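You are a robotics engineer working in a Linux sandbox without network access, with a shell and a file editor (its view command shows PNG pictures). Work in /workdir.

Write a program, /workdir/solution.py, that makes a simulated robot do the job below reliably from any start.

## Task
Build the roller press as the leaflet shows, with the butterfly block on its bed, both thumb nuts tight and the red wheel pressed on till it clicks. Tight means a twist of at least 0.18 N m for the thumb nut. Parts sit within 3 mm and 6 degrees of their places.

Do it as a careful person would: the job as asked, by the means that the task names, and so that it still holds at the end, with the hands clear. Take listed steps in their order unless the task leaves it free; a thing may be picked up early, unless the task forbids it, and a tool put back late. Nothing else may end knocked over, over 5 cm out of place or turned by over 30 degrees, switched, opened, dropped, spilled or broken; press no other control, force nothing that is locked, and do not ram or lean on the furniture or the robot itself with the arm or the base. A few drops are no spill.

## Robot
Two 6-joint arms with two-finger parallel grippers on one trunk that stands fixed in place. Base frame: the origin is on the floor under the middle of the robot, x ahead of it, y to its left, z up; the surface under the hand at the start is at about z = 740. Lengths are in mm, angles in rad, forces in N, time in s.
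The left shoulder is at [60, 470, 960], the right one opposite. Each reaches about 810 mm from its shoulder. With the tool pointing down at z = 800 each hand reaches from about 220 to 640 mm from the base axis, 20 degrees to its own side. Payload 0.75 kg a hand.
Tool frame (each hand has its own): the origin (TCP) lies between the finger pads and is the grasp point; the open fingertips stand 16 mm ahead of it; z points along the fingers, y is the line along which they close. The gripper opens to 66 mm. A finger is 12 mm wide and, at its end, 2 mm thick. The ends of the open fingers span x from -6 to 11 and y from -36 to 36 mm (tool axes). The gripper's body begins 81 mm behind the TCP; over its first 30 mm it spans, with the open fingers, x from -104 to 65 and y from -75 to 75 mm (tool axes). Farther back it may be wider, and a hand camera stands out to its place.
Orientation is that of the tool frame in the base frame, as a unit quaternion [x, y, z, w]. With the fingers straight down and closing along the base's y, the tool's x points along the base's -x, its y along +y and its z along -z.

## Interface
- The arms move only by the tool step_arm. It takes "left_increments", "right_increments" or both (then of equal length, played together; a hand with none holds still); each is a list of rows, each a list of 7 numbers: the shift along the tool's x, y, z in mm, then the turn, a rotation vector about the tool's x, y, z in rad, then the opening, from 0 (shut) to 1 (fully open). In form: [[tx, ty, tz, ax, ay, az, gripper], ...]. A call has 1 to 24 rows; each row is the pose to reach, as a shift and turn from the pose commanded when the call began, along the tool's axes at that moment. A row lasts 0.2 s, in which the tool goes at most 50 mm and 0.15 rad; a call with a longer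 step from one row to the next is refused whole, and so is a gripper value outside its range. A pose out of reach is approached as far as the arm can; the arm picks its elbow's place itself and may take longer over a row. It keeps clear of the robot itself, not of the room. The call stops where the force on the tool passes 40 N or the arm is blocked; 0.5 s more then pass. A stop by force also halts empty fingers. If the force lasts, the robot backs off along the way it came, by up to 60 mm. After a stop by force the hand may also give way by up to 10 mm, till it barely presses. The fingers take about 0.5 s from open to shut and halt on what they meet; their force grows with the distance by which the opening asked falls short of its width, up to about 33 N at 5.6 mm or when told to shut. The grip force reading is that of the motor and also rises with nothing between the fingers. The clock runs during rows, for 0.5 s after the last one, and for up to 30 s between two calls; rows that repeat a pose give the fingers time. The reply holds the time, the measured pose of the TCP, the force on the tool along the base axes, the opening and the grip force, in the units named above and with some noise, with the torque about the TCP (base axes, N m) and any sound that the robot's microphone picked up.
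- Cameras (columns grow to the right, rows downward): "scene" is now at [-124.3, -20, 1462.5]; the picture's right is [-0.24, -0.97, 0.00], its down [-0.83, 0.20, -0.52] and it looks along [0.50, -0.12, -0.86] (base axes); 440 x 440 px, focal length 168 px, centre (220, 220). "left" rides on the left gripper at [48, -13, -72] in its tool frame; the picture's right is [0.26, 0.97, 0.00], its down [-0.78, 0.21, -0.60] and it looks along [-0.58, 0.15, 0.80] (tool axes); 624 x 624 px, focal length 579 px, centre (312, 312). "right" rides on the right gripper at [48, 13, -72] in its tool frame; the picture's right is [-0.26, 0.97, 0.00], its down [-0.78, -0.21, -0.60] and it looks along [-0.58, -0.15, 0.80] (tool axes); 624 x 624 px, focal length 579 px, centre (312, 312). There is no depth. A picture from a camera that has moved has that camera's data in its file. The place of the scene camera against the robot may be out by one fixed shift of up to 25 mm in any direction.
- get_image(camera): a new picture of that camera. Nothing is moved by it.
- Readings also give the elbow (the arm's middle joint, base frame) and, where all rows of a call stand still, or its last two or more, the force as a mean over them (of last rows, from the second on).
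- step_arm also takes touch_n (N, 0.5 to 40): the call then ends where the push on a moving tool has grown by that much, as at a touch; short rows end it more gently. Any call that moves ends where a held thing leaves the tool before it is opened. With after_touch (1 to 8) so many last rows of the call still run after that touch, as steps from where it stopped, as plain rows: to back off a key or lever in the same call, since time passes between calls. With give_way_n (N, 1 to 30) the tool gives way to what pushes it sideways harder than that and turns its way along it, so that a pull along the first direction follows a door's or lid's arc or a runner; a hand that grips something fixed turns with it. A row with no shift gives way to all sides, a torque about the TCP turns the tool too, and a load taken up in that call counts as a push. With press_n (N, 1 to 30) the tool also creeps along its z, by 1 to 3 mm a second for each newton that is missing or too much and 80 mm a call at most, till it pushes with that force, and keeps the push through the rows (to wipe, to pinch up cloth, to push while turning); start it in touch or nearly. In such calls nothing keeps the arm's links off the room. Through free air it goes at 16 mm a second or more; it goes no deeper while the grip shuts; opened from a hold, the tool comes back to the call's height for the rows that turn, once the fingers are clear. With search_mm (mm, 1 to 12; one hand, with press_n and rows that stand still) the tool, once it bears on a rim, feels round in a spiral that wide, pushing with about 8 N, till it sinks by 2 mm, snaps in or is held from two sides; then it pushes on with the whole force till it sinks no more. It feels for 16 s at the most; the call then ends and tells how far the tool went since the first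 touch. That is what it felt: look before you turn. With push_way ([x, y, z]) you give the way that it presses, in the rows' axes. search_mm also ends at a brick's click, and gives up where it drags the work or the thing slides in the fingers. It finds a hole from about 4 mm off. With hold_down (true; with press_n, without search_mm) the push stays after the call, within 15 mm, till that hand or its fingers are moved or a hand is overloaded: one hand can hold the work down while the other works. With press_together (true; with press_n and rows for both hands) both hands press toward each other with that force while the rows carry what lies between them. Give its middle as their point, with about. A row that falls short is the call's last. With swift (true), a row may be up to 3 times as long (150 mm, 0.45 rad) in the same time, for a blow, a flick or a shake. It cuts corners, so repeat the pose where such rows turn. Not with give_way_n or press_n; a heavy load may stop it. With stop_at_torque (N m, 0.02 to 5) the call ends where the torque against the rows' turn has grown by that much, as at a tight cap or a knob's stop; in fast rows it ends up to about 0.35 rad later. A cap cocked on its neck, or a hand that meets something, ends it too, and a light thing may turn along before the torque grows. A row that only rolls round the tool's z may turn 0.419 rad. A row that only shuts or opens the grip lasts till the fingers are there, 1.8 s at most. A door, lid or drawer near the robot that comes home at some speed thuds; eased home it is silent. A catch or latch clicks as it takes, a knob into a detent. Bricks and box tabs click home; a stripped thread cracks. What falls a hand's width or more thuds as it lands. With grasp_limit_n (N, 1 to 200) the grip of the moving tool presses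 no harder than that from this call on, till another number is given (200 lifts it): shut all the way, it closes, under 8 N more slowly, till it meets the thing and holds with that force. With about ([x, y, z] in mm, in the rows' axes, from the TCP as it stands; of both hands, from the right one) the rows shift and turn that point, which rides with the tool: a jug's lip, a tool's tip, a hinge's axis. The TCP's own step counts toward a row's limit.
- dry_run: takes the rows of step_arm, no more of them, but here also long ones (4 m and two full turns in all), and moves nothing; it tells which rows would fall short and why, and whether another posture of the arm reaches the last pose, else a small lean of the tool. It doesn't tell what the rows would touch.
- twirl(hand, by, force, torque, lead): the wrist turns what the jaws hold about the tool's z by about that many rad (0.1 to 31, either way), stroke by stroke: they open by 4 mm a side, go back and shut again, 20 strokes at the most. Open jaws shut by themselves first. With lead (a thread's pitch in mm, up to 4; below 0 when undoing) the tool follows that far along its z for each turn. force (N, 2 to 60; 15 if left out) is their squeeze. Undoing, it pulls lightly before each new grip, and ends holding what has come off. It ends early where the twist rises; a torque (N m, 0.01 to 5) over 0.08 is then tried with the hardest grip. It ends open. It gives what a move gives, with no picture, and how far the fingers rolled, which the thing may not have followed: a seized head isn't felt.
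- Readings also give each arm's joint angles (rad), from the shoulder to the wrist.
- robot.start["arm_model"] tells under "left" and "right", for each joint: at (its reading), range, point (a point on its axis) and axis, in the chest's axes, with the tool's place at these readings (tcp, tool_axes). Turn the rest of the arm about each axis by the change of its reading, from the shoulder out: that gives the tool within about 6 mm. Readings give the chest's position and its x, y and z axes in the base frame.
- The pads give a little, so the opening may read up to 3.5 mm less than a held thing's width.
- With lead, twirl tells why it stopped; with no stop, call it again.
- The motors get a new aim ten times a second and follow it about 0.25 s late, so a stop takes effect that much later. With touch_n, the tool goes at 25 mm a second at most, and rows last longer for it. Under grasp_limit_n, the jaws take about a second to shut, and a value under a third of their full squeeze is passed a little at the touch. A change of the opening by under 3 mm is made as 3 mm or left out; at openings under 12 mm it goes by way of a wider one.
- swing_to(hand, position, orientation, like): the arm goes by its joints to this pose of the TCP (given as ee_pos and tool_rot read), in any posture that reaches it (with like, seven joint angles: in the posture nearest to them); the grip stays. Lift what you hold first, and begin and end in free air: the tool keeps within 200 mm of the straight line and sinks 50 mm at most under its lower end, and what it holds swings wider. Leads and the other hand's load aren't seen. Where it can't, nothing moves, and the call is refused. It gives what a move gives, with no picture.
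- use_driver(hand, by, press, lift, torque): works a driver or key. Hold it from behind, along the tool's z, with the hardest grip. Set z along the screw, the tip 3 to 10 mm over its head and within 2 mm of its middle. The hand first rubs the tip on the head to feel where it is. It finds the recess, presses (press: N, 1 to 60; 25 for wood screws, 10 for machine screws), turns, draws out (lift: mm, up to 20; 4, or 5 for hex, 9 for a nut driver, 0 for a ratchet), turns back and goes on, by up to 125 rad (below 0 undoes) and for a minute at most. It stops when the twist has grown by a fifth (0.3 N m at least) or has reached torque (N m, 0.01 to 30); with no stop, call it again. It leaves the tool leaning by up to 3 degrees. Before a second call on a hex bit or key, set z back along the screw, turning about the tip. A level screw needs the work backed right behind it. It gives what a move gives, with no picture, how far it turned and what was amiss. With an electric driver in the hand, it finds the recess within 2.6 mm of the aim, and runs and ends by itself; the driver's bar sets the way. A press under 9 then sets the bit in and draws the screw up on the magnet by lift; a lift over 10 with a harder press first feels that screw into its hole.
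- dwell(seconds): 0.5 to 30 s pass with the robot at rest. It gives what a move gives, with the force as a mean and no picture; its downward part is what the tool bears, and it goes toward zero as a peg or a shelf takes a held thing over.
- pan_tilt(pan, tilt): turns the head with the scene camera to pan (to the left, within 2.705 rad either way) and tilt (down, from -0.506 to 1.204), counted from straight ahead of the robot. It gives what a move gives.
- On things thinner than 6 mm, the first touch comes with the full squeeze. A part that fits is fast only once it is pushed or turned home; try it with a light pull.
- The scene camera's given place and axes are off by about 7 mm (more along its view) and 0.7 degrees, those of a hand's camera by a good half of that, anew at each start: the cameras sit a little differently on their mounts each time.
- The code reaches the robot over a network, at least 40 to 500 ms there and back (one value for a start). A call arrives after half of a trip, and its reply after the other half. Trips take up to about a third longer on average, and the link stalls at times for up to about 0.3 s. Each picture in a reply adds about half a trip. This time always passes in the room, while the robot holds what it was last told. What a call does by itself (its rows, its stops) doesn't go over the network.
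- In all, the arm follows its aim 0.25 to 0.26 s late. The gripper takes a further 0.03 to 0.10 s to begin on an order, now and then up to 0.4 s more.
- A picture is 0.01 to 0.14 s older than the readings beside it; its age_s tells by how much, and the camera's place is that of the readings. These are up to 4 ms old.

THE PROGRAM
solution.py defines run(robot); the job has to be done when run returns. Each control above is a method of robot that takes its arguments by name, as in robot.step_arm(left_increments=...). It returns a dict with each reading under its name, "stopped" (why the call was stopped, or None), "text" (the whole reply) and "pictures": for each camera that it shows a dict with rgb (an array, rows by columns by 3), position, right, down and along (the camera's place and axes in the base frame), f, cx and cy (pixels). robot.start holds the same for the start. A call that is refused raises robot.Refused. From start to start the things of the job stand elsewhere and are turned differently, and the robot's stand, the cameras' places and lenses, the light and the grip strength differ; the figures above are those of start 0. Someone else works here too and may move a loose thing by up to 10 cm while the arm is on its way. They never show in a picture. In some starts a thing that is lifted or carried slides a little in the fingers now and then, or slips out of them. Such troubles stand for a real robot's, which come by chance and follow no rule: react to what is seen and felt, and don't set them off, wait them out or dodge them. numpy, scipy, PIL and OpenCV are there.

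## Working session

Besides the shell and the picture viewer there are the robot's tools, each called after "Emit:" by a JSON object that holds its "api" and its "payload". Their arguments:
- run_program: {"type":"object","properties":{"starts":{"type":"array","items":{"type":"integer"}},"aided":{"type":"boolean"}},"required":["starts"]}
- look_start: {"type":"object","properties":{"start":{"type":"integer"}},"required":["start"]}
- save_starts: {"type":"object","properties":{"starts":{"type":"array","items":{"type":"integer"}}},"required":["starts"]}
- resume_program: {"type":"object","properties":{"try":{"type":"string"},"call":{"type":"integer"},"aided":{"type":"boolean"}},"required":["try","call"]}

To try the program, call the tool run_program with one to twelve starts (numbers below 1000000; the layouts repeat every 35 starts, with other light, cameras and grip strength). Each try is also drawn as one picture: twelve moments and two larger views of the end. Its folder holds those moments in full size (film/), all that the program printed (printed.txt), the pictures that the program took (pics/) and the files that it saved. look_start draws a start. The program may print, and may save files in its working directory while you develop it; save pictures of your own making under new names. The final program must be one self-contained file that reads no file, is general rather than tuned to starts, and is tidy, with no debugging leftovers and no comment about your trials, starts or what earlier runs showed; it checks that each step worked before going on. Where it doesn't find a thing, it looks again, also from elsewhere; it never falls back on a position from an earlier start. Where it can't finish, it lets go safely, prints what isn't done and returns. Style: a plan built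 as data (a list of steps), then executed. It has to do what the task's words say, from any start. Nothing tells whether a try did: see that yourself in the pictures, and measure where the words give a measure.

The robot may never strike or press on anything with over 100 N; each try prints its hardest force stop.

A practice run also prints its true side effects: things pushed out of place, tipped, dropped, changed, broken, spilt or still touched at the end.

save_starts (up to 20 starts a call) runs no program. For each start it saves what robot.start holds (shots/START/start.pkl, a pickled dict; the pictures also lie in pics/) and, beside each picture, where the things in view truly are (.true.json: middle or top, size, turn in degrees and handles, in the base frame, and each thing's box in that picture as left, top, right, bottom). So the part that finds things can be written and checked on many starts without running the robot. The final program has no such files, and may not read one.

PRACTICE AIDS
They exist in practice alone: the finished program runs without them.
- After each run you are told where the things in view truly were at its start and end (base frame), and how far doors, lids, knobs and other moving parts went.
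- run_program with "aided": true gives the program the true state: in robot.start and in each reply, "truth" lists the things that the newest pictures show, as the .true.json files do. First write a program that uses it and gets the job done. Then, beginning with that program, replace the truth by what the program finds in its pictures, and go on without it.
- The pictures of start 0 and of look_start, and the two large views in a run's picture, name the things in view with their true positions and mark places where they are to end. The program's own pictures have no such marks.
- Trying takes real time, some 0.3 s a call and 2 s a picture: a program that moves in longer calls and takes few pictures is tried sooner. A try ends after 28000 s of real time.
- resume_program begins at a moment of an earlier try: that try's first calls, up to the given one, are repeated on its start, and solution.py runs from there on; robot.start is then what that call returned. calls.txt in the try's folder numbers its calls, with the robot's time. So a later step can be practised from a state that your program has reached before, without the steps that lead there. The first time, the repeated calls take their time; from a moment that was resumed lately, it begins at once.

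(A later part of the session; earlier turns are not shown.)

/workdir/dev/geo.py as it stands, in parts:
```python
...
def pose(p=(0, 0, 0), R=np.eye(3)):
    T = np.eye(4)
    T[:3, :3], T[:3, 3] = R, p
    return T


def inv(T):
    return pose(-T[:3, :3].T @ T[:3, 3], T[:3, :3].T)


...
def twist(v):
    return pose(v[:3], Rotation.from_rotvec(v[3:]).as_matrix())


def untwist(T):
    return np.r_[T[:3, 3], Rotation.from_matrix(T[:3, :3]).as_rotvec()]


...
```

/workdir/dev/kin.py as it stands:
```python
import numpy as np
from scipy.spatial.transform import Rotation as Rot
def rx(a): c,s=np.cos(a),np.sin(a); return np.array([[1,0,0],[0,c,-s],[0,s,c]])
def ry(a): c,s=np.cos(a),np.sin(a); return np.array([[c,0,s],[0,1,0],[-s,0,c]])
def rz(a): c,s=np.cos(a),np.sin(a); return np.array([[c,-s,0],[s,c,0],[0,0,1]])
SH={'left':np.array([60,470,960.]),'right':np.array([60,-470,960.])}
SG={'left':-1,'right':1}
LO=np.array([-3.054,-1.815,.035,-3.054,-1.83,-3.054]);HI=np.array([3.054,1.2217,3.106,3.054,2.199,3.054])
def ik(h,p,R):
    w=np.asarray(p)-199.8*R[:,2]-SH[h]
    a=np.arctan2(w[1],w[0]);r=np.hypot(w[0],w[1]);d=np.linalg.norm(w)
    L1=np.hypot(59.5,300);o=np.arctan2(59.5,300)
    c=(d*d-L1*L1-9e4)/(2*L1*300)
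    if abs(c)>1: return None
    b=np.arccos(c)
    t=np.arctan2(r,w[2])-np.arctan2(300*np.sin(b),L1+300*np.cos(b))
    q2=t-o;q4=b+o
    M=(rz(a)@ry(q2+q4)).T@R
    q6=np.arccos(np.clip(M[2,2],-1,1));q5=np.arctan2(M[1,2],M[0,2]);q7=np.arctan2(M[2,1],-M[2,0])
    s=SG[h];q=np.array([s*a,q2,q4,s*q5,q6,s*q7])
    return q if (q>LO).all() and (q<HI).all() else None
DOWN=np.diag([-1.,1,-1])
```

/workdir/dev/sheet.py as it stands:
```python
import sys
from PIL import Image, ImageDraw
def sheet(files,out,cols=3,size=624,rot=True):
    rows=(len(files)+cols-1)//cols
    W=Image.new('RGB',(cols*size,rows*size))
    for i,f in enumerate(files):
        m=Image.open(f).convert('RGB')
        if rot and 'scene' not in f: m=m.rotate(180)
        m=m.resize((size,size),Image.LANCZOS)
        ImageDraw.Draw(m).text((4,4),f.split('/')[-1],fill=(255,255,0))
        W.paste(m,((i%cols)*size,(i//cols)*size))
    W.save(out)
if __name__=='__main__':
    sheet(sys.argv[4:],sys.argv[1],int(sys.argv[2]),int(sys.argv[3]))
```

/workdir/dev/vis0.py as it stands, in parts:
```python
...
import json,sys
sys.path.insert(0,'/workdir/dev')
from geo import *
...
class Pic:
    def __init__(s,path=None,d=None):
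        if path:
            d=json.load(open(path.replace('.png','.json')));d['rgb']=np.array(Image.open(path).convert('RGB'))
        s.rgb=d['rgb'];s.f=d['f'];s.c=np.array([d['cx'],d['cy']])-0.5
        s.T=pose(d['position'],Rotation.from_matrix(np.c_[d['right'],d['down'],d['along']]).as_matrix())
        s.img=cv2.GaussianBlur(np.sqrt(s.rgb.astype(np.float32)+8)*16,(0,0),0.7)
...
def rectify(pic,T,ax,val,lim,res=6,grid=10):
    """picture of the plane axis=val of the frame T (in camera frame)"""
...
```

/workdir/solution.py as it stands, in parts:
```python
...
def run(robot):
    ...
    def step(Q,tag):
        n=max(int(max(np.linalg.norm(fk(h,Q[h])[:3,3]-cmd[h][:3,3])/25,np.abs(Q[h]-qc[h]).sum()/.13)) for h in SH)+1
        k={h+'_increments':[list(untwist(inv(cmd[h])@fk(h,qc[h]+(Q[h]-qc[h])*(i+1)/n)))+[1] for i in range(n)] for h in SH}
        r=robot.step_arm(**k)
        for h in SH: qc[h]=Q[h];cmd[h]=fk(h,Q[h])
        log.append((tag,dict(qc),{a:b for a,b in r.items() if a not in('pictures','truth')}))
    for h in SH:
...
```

View /workdir/start0/pics/000_scene.png

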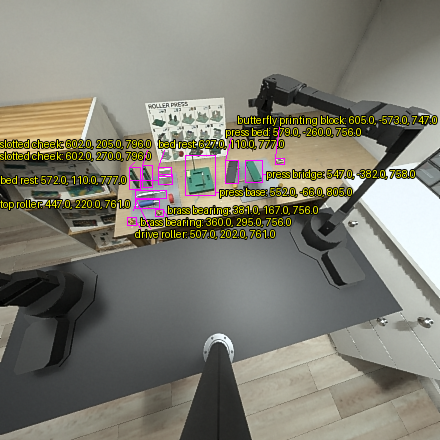

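View /tmp/a.png

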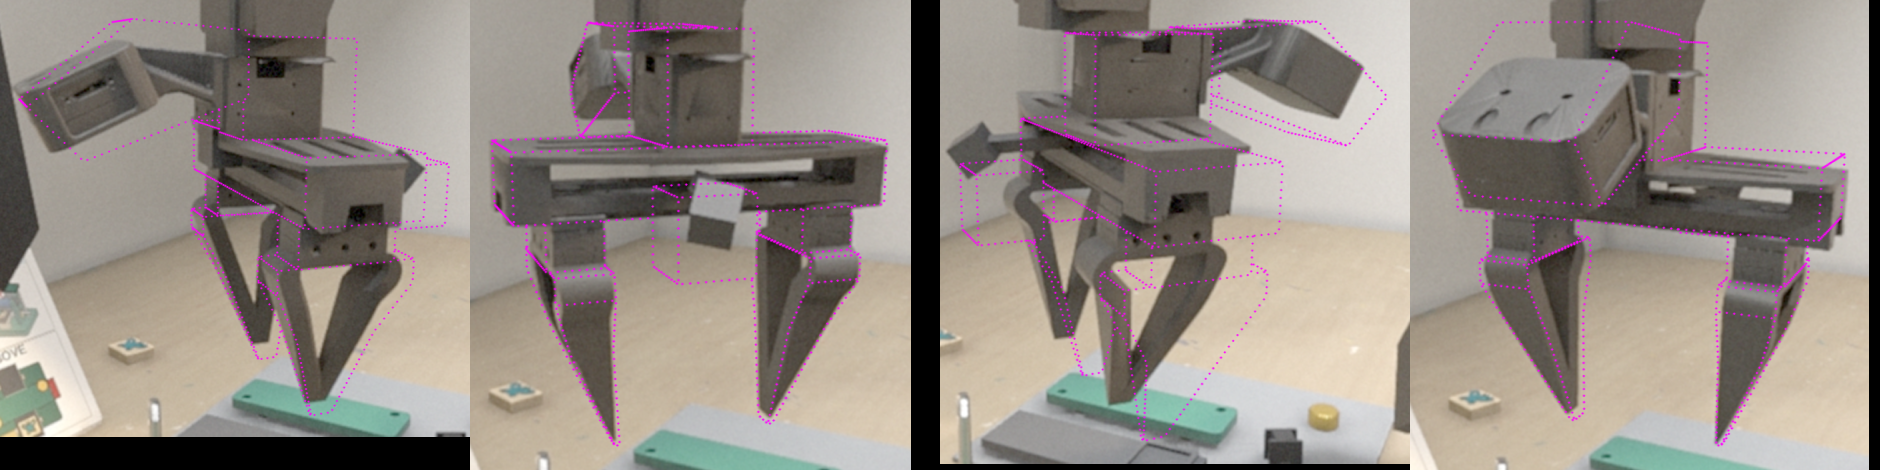

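```bash
cd /workdir && python3 dev/sheet.py /tmp/a.png 3 624 runs/006_start1/pics/{010_right,014_right,017_right,027_right,041_left,034_right}.png
```

```text
(no output)
```

View /tmp/a.png

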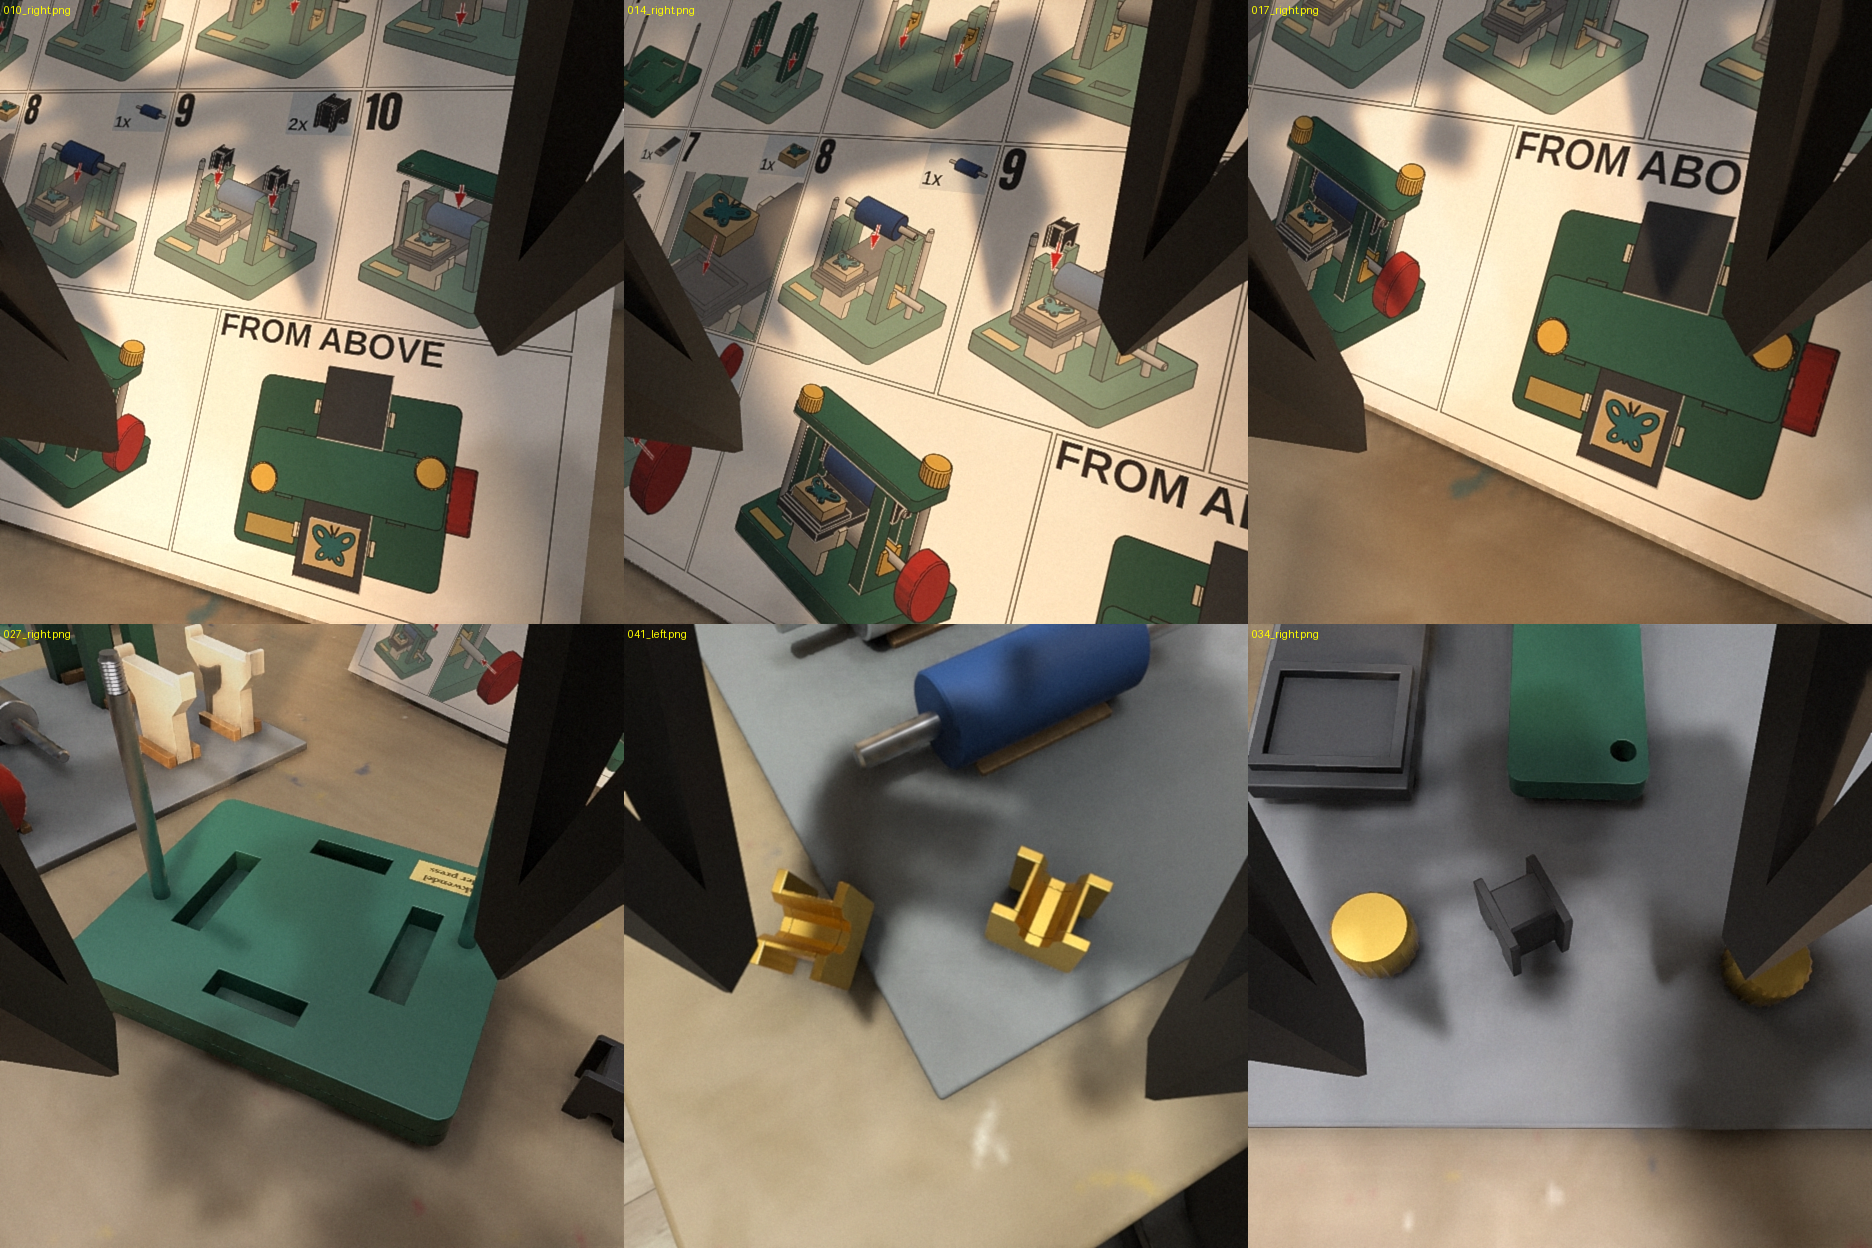

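```bash
cd /workdir && python3 - <<'E'
import pickle,sys,json
sys.path.insert(0,'dev')
from vis0 import *
from kin import *
L=pickle.load(open('runs/009_start2/log.pkl','rb'))
r=L[3][2]
for k,v in r.items(): print(k,repr(v)[:900])
s=pickle.load(open('shots/3/start.pkl','rb'))
print(s.keys()); print({k:(v if k!='rgb' else v.shape) for k,v in s['pictures']['left'].items()})
print(json.dumps(s['arm_model']['left'])[:1200])
def fk(h,q):
    s=SG[h]
    return pose(SH[h],rz(s*q[0])@ry(q[1]))@pose((59.5,0,300),ry(q[2]))@pose((0,0,300),rz(s*q[3])@ry(q[4]))@pose((0,0,199.8),rz(s*q[5]))
E=[]
for i in range(40):
    s=pickle.load(open(f'shots/{i}/start.pkl','rb'))
    for h in SH:
        q=np.delete(s[h+'_joint angles'],2);T=fk(h,q);Tr=pose(s[h+'_ee_pos'],Rotation.from_quat(s[h+'_tool_rot']).as_matrix())
        p=s['pictures'][h];C=pose(p['position'],np.c_[p['right'],p['down'],p['along']])
        E.append(np.r_[untwist(inv(T)@Tr)*[1,1,1,1e3,1e3,1e3],(inv(Tr)@C)[:3,3],p['f'],s['chest position'],Tr[:3,3]])
E=np.array(E);print(E[::2].mean(0),E[::2].std(0),E[1::2].mean(0),E[1::2].std(0),sep='\n')
E
```

```text
stopped None
text "clock: 9.3\nleft_ee_pos: [403.0, 307.5, 959.1]\nleft_tool_rot: [0.21, 0.978, -0.001, -0.003]\nleft_ft_force: [1.4, -1.4, -2.4]\nleft_torque: [0.07, 0.12, -0.04]\nleft_gripper_width: 66.0\nleft_grip_force: 0.0\nleft_joint angles: [0.442, 0.12, 0.0, 1.761, 0.003, 1.267, 0.016]\nleft_elbow: [146.0, 429.1, 1251.0]\nright_ee_pos: [435.6, -398.4, 962.2]\nright_tool_rot: [-0.106, 0.994, -0.007, 0.009]\nright_ft_force: [8.5, 0.8, -0.3]\nright_torque: [0.02, 0.21, -0.02]\nright_gripper_width: 66.0\nright_grip_force: 0.1\nright_joint angles: [0.195, 0.113, 0.0, 1.761, -0.016, 1.253, -0.012]\nright_elbow: [151.1, -451.8, 1250.9]\nleft joints allow a turn about the tool's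 z of: [2.967, -2.967]\nright joints allow a turn about the tool's z of: [2.967, -2.967]\nchest position: [0.0, 0.2, 960.0]\nchest axes: [[1.0, 0.0, 0.0], [0.0, 1.0, 0.0], [0.0, 0.0, 1.0]]\nhead pan, tilt: [-0.059, 0.78]"
clock 9.3
left_ee_pos [403.0, 307.5, 959.1]
left_tool_rot [0.21, 0.978, -0.001, -0.003]
left_ft_force [1.4, -1.4, -2.4]
left_torque [0.07, 0.12, -0.04]
left_gripper_width 66.0
left_grip_force 0.0
left_joint angles [0.442, 0.12, 0.0, 1.761, 0.003, 1.267, 0.016]
left_elbow [146.0, 429.1, 1251.0]
right_ee_pos [435.6, -398.4, 962.2]
right_tool_rot [-0.106, 0.994, -0.007, 0.009]
right_ft_force [8.5, 0.8, -0.3]
right_torque [0.02, 0.21, -0.02]
right_gripper_width 66.0
right_grip_force 0.1
right_joint angles [0.195, 0.113, 0.0, 1.761, -0.016, 1.253, -0.012]
right_elbow [151.1, -451.8, 1250.9]
left joints allow a turn about the tool's z of [2.967, -2.967]
right joints allow a turn about the tool's z of [2.967, -2.967]
chest position [0.0, 0.2, 960.0]
chest axes [[1.0, 0.0, 0.0], [0.0, 1.0, 0.0], [0.0, 0.0, 1.0]]
head pan, tilt [-0.059, 0.78]
dict_keys(['stopped', 'text', 'clock', 'left_ee_pos', 'left_tool_rot', 'left_ft_force', 'left_torque', 'left_gripper_width', 'left_grip_force', 'left_joint angles', 'left_elbow', 'right_ee_pos', 'right_tool_rot', 'right_ft_force', 'right_torque', 'right_gripper_width', 'right_grip_force', 'right_joint angles', 'right_elbow', 'chest position', 'chest axes', 'head pan, tilt', 'pictures', 'arm_model'])
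{'position': array([ 300.3,   43.7, 1083.5]), 'right': array([-0.25,  0.97,  0.02]), 'down': array([0.78, 0.19, 0.59]), 'along': array([ 0.57,  0.16, -0.81]), 'f': 578.9, 'cx': 312.0, 'cy': 312.0, 'age_s': 0.045, 'rgb': (624, 624, 3)}
{"at": [0.96203, 0.55222, 0.0, 0.93131, 0.00209, 1.67674, 0.95766], "range": [[-3.05433, 3.05433], [-1.81514, 1.22173], [0.0, 0.0], [0.03491, 3.10669], [-3.05433, 3.05433], [-1.8326, 2.19911], [-3.05433, 3.05433]], "point": [[60.0, 470.0, -48.0], [60.0, 470.0, 0.0], [60.0, 470.0, 0.0], [179.0, 299.3, 224.2], [292.9, 135.9, 241.6], [349.9, 54.1, 250.4], [348.6, 55.6, 145.6]], "axis": [[0.0, 0.0, -1.0], [0.8204, 0.5718, 0.0], [0.0, 0.0, 0.0], [0.8204, 0.5718, 0.0], [-0.5697, 0.8172, -0.0872], [0.8205, 0.5717, -0.002], [0.0123, -0.0141, 0.9998]], "slides": [false, false, false, false, false, false, false], "tcp": [347.5, 57.0, 50.6], "tool_axes": [[-0.9999, 0.0038, 0.0115], [0.004, 0.9999, 0.014], [-0.0115, 0.0141, -0.9998]]}
[  -0.09   -0.04    0.01   -0.14   -1.28   -0.12   48.33  -12.88  -72.85  578.9    -0.01    0.    959.98  332.02   66.1  1007.99]
[ 0.3   0.24  0.3   0.78  1.05  0.97  0.41  0.4   0.14  0.    0.11  0.11  0.13 28.99 95.18 41.72]
[  -0.15    0.05   -0.09   -0.04   -1.09    0.4    48.22   13.05  -72.63  578.9    -0.01    0.    959.98  382.29 -309.99 1027.27]
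[ 0.23  0.25  0.27  1.12  1.16  0.94  1.17  0.95  0.52  0.    0.11  0.11  0.13 44.57 50.29 29.43]
```

```bash
cd /workdir && python3 dev/sheet.py /tmp/a.png 4 440 shots/{1,2,3,4,5,6,7,8,9,10,20,30}/pics/000_scene.png
```

```text
(no output)
```

View /tmp/a.png

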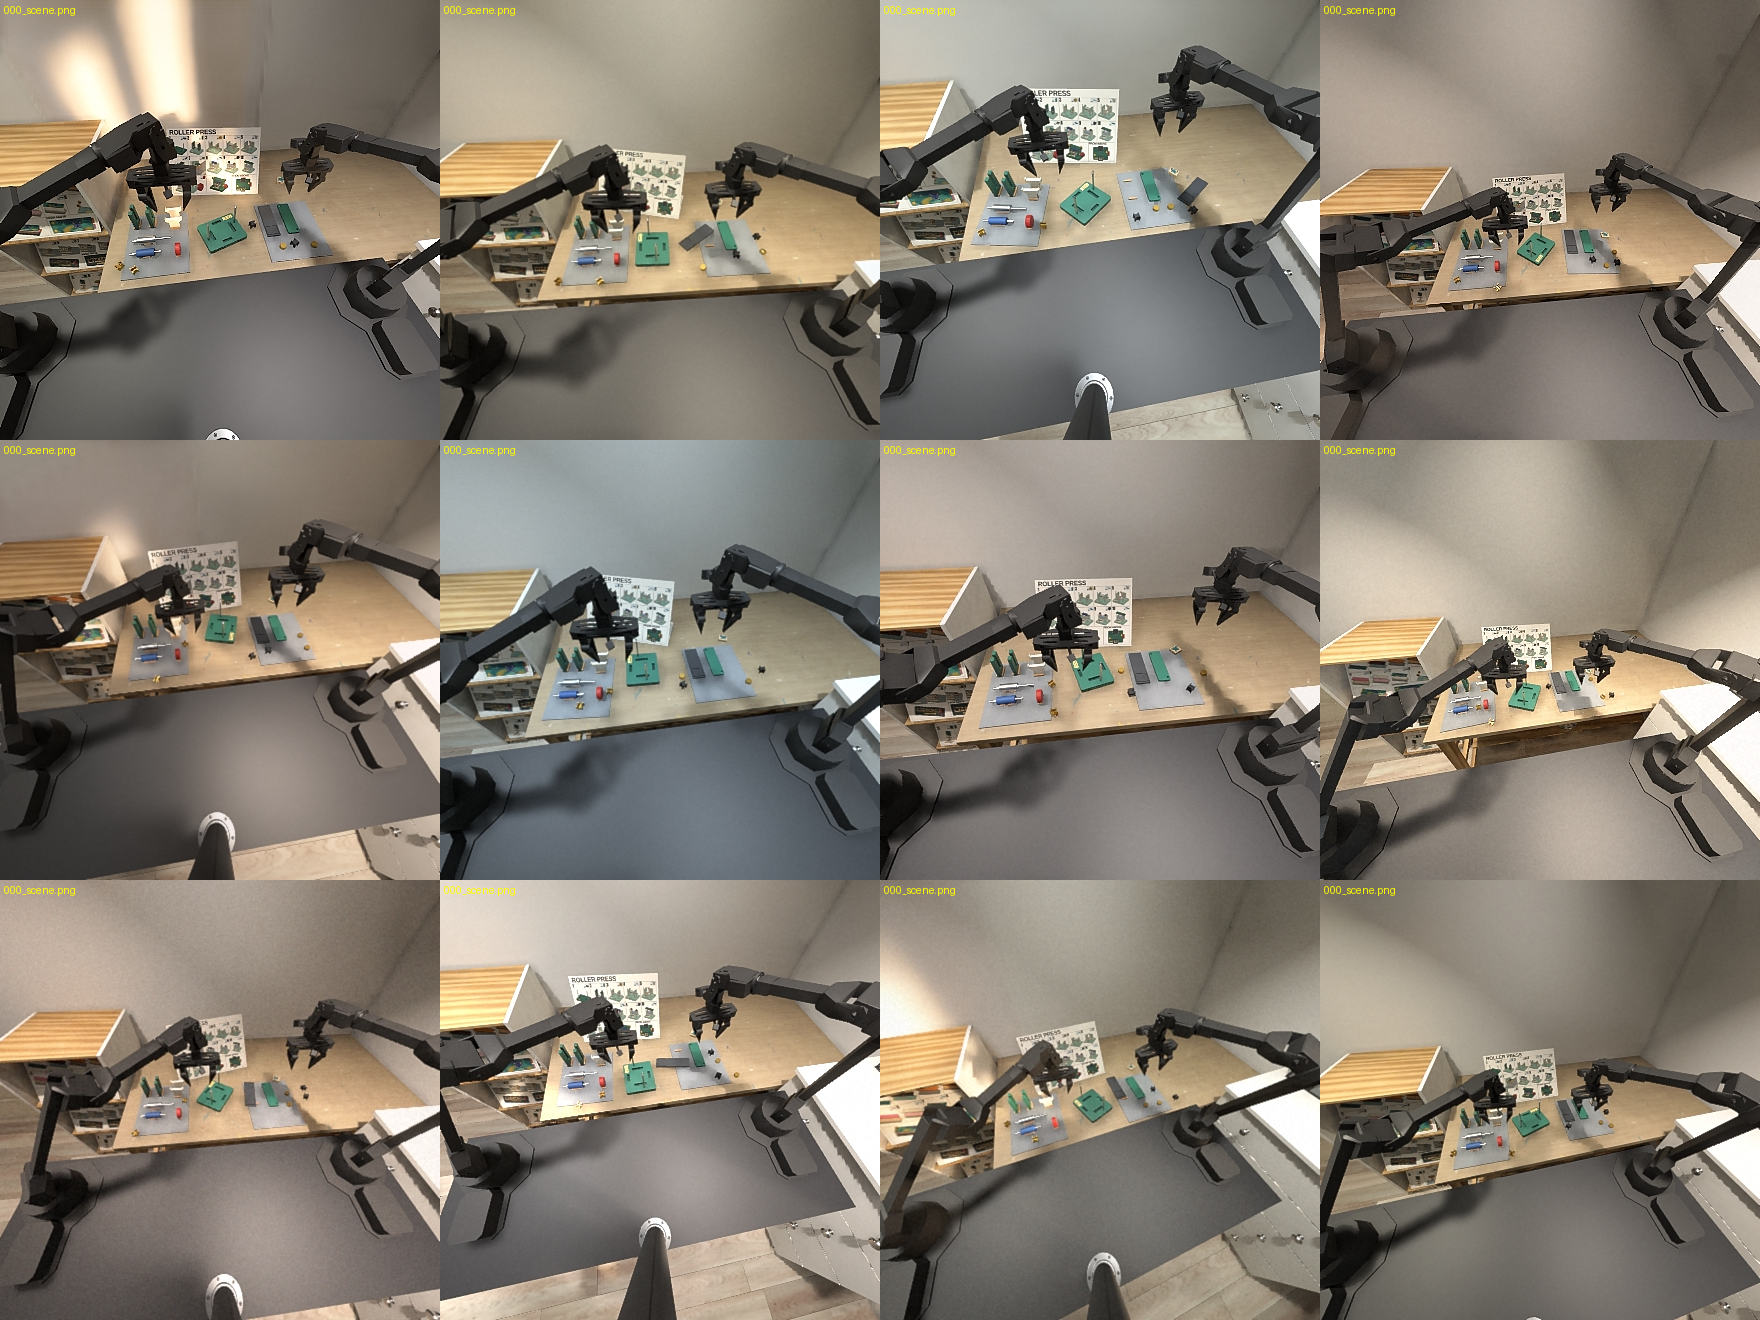

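```bash
cd /workdir && python3 - <<'E'
import pickle,sys,json
sys.path.insert(0,'dev')
from vis0 import *
ims=[]
for i in (8,3,20,0):
    s=pickle.load(open(f'shots/{i}/start.pkl','rb'));p=Pic(d=s['pictures']['scene'])
    T=inv(p.T)@pose((0,0,0),np.array([[0,1,0],[-1,0,0],[0,0,1]]))
    im=rectify(p,T,2,740,(-700,800,0,1100),res=.6,grid=100);ims.append(im)
    print(i,p.T[:3,3],[ (t['name'],t['centre']) for t in json.load(open(f'shots/{i}/pics/000_scene.true.json'))['things'] if t['name'] in('press base','slotted cheek','press bridge')])
Image.fromarray(np.vstack([np.hstack(ims[:2]),np.hstack(ims[2:])])).save('/tmp/a.png')
E
```

```text
8 [ -96.7  -19.2 1498. ] [('press base', [531.0, -43.0, 805.0]), ('slotted cheek', [639.0, 348.0, 796.0]), ('slotted cheek', [643.0, 283.0, 796.0]), ('press bridge', [597.0, -332.0, 758.0])]
3 [-121.9  -14.2 1463.7] [('press base', [404.0, -48.0, 805.0]), ('slotted cheek', [522.0, 317.0, 796.0]), ('slotted cheek', [511.0, 253.0, 796.0]), ('press bridge', [447.0, -332.0, 758.0])]
20 [-116.4  -31.9 1474. ] [('press base', [393.0, -159.0, 805.0]), ('slotted cheek', [502.0, 220.0, 796.0]), ('slotted cheek', [502.0, 155.0, 796.0]), ('press bridge', [428.0, -425.0, 758.0])]
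0 [-124.3  -20.  1462.5] [('press base', [552.0, -66.0, 805.0]), ('slotted cheek', [602.0, 270.0, 796.0]), ('slotted cheek', [602.0, 205.0, 796.0]), ('press bridge', [547.0, -382.0, 758.0])]
```

View /tmp/a.png

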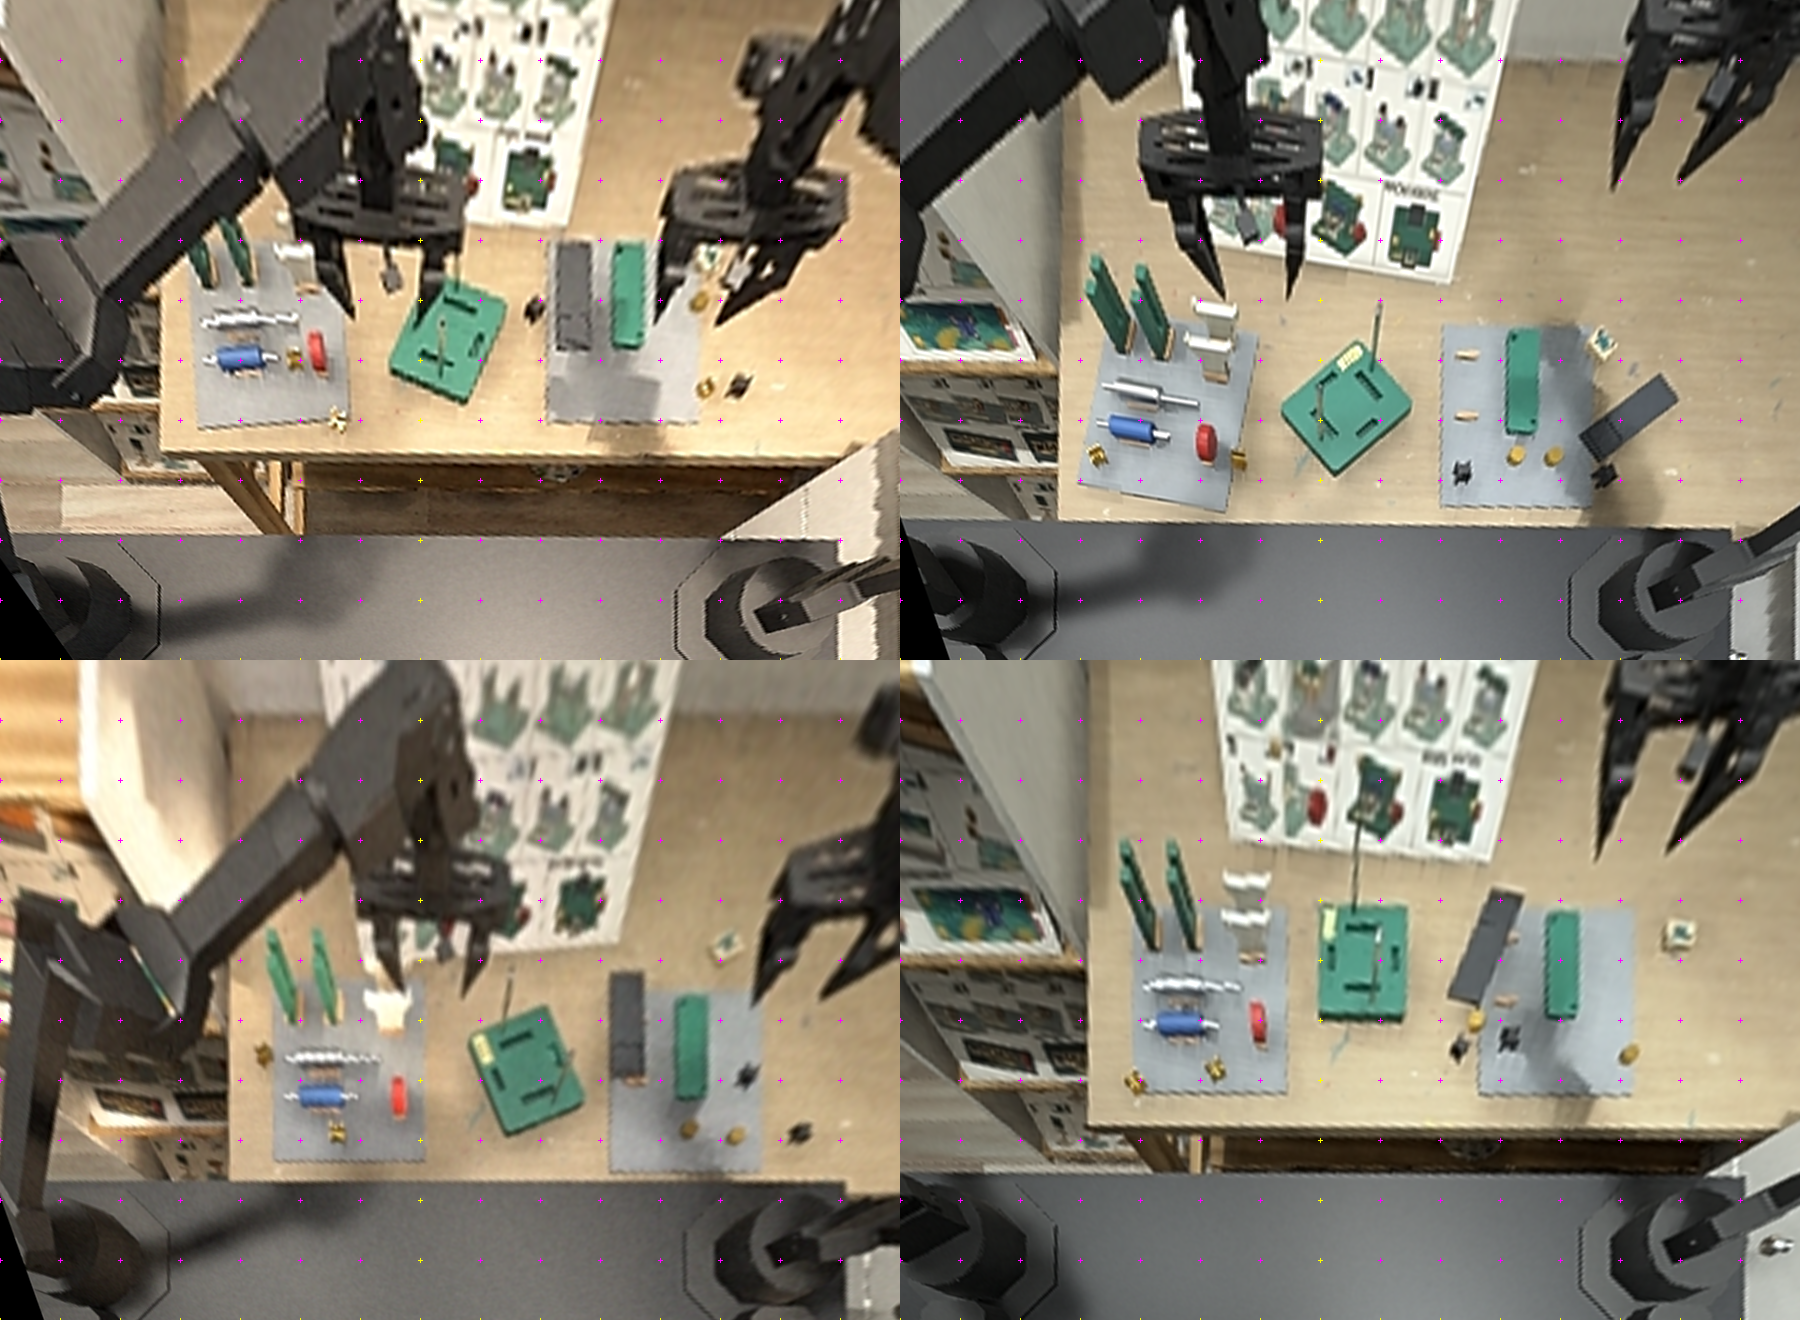

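```bash
cd /workdir
python3 - <<'E'
import pickle,sys,json
sys.path.insert(0,'dev')
from vis0 import *
from kin import *
from scipy.optimize import least_squares
D=[]
for i in (2,3,4,5):
    for t,qc,r in pickle.load(open(f'runs/009_start{i}/log.pkl','rb')):
        for h in SH: D.append((h,np.delete(r[h+'_joint angles'],2),r[h+'_ee_pos'],r[h+'_tool_rot'],r[h+'_elbow']))
for h,r,p in pickle.load(open('runs/007_start1/log.pkl','rb')): D.append((h,np.delete(r[h+'_joint angles'],2),r[h+'_ee_pos'],r[h+'_tool_rot'],r[h+'_elbow']))
def res(x):
    o=[]
    for h,q,p,r,e in D:
        s=SG[h];E=pose(SH[h],rz(s*q[0])@ry(q[1]))@pose((x[0],0,x[1]),ry(q[2]))
        T=E@pose((0,0,x[2]),rz(s*q[3])@ry(q[4]))@pose((0,0,x[3]),rz(s*q[5]))@twist(np.r_[x[4:6],0,x[6:9]/1e3])
        o.append(np.r_[untwist(inv(T)@pose(p,Rotation.from_quat(r).as_matrix()))*[1,1,1,300,300,300],E[:3,3]-e])
    return np.ravel(o)
s=least_squares(res,[59.5,300,300,199.8,0,0,0,0,0]);print(s.x,s.fun.reshape(-1,9).std(0))
L=pickle.load(open('runs/007_start1/log.pkl','rb'));print(L[3][2]['right'],L[3][2]['position'])
C={'left':[],'right':[]}
for h,r,p in L:
    Tr=pose(r[h+'_ee_pos'],Rotation.from_quat(r[h+'_tool_rot']).as_matrix());C[h].append(untwist(inv(Tr)@Pic(d=p).T))
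for h in C: print(h,np.mean(C[h],0)*[1,1,1,1e3,1e3,1e3],np.std(C[h],0)*[1,1,1,1e3,1e3,1e3]);print((twist(np.mean(C[h],0))[:3,:3].T*1000).round())
E
```

```text
[ 59.54 300.   299.94 199.79  -0.13   0.04  -0.03  -0.76  -0.09] [0.25 0.31 0.33 0.29 0.39 0.43 0.34 0.33 0.32]
[-0.01  1.    0.  ] [ 397.2 -382.6  929.4]
left [  48.36  -13.18  -72.79 -543.12 -417.42 1264.14] [0.26 0.21 0.18 1.05 0.74 0.56]
[[ 256.  967.   -0.]
 [-776.  206. -596.]
 [-576.  153.  803.]]
right [  47.8    12.03  -72.69 -449.58 -581.37 1758.98] [0.49 0.39 0.16 0.84 0.98 0.67]
[[-255.  967.   -1.]
 [-776. -206. -597.]
 [-577. -151.  802.]]
```

```bash
cd /workdir && cat > dev/truth.py <<'E'
import json,glob,numpy as np
def truth(i):
    out=[]
    for f in sorted(glob.glob(f'/workdir/shots/{i}/pics/*.true.json')):
        for t in json.load(open(f))['things']:
            if not any(o['name']==t['name'] and np.linalg.norm(np.subtract(o['centre'],t['centre']))<3 for o in out): out.append(t)
    return out
def origin(i):
    T=truth(i);P=[]
    off={'top roller':(-55,320),'drive roller':(5,302),'press bridge':(45,-282)}
    for t in T:
        if t['name'] in off: P.append(np.subtract(t['centre'][:2],off[t['name']]))
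        if t['name']=='press base': P.append(np.subtract(t['centre'][:2],(0,0)))
    p=np.median(P,0);return np.array([round((p[0]-2)/50)*50+2,round(p[1]/50)*50])
E
python3 - <<'E'
import sys;sys.path.insert(0,'/workdir/dev')
from truth import *
import collections
np.set_printoptions(precision=0,suppress=True,linewidth=170)
D=collections.defaultdict(list)
print([(i,len(truth(i)),*map(int,origin(i))) for i in range(35)])
for i in range(35):
    o=origin(i)
    for t in truth(i): D[t['name']].append(np.r_[np.subtract(t['centre'][:2],o),t['centre'][2],t['tilt']])
for k,v in D.items(): print(k,len(v),np.min(v,0),np.median(v,0),np.max(v,0))
print(sorted([(int(v[1]),int(v[0])) for k in('thumb nut','pressure block','brass bearing','butterfly printing block','press bed') for v in D[k] if -195<v[1]<190]))
E
```

```text
[(0, 16, 502, -100), (1, 16, 402, -100), (2, 16, 452, -50), (3, 16, 402, -50), (4, 16, 452, -50), (5, 16, 452, -100), (6, 16, 452, -50), (7, 16, 452, -50), (8, 16, 552, -50), (9, 16, 452, -50), (10, 16, 452, -50), (11, 16, 452, -50), (12, 16, 452, -50), (13, 16, 452, -50), (14, 16, 452, -100), (15, 16, 452, -100), (16, 16, 452, -100), (17, 16, 452, -50), (18, 16, 452, -50), (19, 16, 452, -50), (20, 16, 402, -150), (21, 16, 452, -50), (22, 16, 452, -50), (23, 16, 452, -50), (24, 16, 452, -50), (25, 16, 452, -50), (26, 16, 402, -100), (27, 16, 452, -50), (28, 16, 452, -50), (29, 16, 452, -50), (30, 16, 452, -150), (31, 16, 402, -50), (32, 16, 452, -50), (33, 16, 452, -50), (34, 16, 452, -50)]
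press base 35 [-53. -33. 805.   0.] [ 22.   7. 805.   0.] [ 92.  53. 805.   0.]
slotted cheek 70 [ 87. 303. 796.   0.] [100. 352. 796.   0.] [129. 401. 796.   0.]
brass bearing 68 [-161.  152.  753.    0.] [-122.  290.  756.    0.] [ 56. 417. 756.  33.]
pressure block 70 [-114. -480.  750.    0.] [ -68. -362.  756.    0.] [  68. -120.  759.   90.]
bed rest 70 [ 55. 205. 777.   0.] [ 90. 210. 777.   0.] [125. 242. 777.   0.]
drive roller 35 [ -5. 302. 761.  90.] [  5. 302. 761.  90.] [ 23. 329. 761.  90.]
top roller 35 [-64. 318. 761.  90.] [-55. 320. 761.  90.] [-33. 350. 761.  90.]
press bed 35 [  -3. -463.  750.    0.] [  45. -195.  759.    0.] [  77. -146.  759.   18.]
butterfly printing block 35 [  71. -473.  747.    0.] [ 151. -373.  751.    0.] [ 307. -305.  753.   16.]
press bridge 35 [  23. -282.  758.    0.] [  45. -282.  758.    0.] [  69. -261.  758.    0.]
thumb nut 54 [-115. -476.  747.    0.] [ -60. -378.  753.    0.] [  55. -120.  753.   28.]
hand wheel 13 [-75. 194. 771.  90.] [-60. 196. 771.  90.] [-60. 228. 771.  90.]
fittings board 4 [  -4. -280.  746.    0.] [   0. -280.  746.    0.] [   0. -257.  746.    0.]
roller board 1 [  0. 280. 747.   0.] [  0. 280. 747.   0.] [  0. 280. 747.   0.]
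[(-193, -107), (-192, -81), (-190, 76), (-189, -90), (-188, 55), (-186, -104), (-186, 71), (-181, 19), (-180, 43), (-176, 43), (-174, 58), (-173, 23), (-171, 64), (-171, 74), (-169, 43), (-168, -1), (-167, -105), (-166, 12), (-162, -45), (-160, 77), (-154, 21), (-149, -39), (-148, 48), (-146, 14), (-144, -111), (-141, -75), (-140, -72), (-132, 25), (-130, -100), (-128, 59), (-127, -106), (-126, -102), (-125, -15), (-123, -98), (-123, -56), (-123, -42), (-121, -84), (-120, -64), (-120, 33), (-120, 44), (152, -135), (154, -129), (154, -87), (157, -161), (165, 6), (167, -46), (167, 2), (169, -13), (175, 28), (176, -83), (182, -120), (182, -55), (183, -158), (184, -152), (187, -159), (189, -142)]
```

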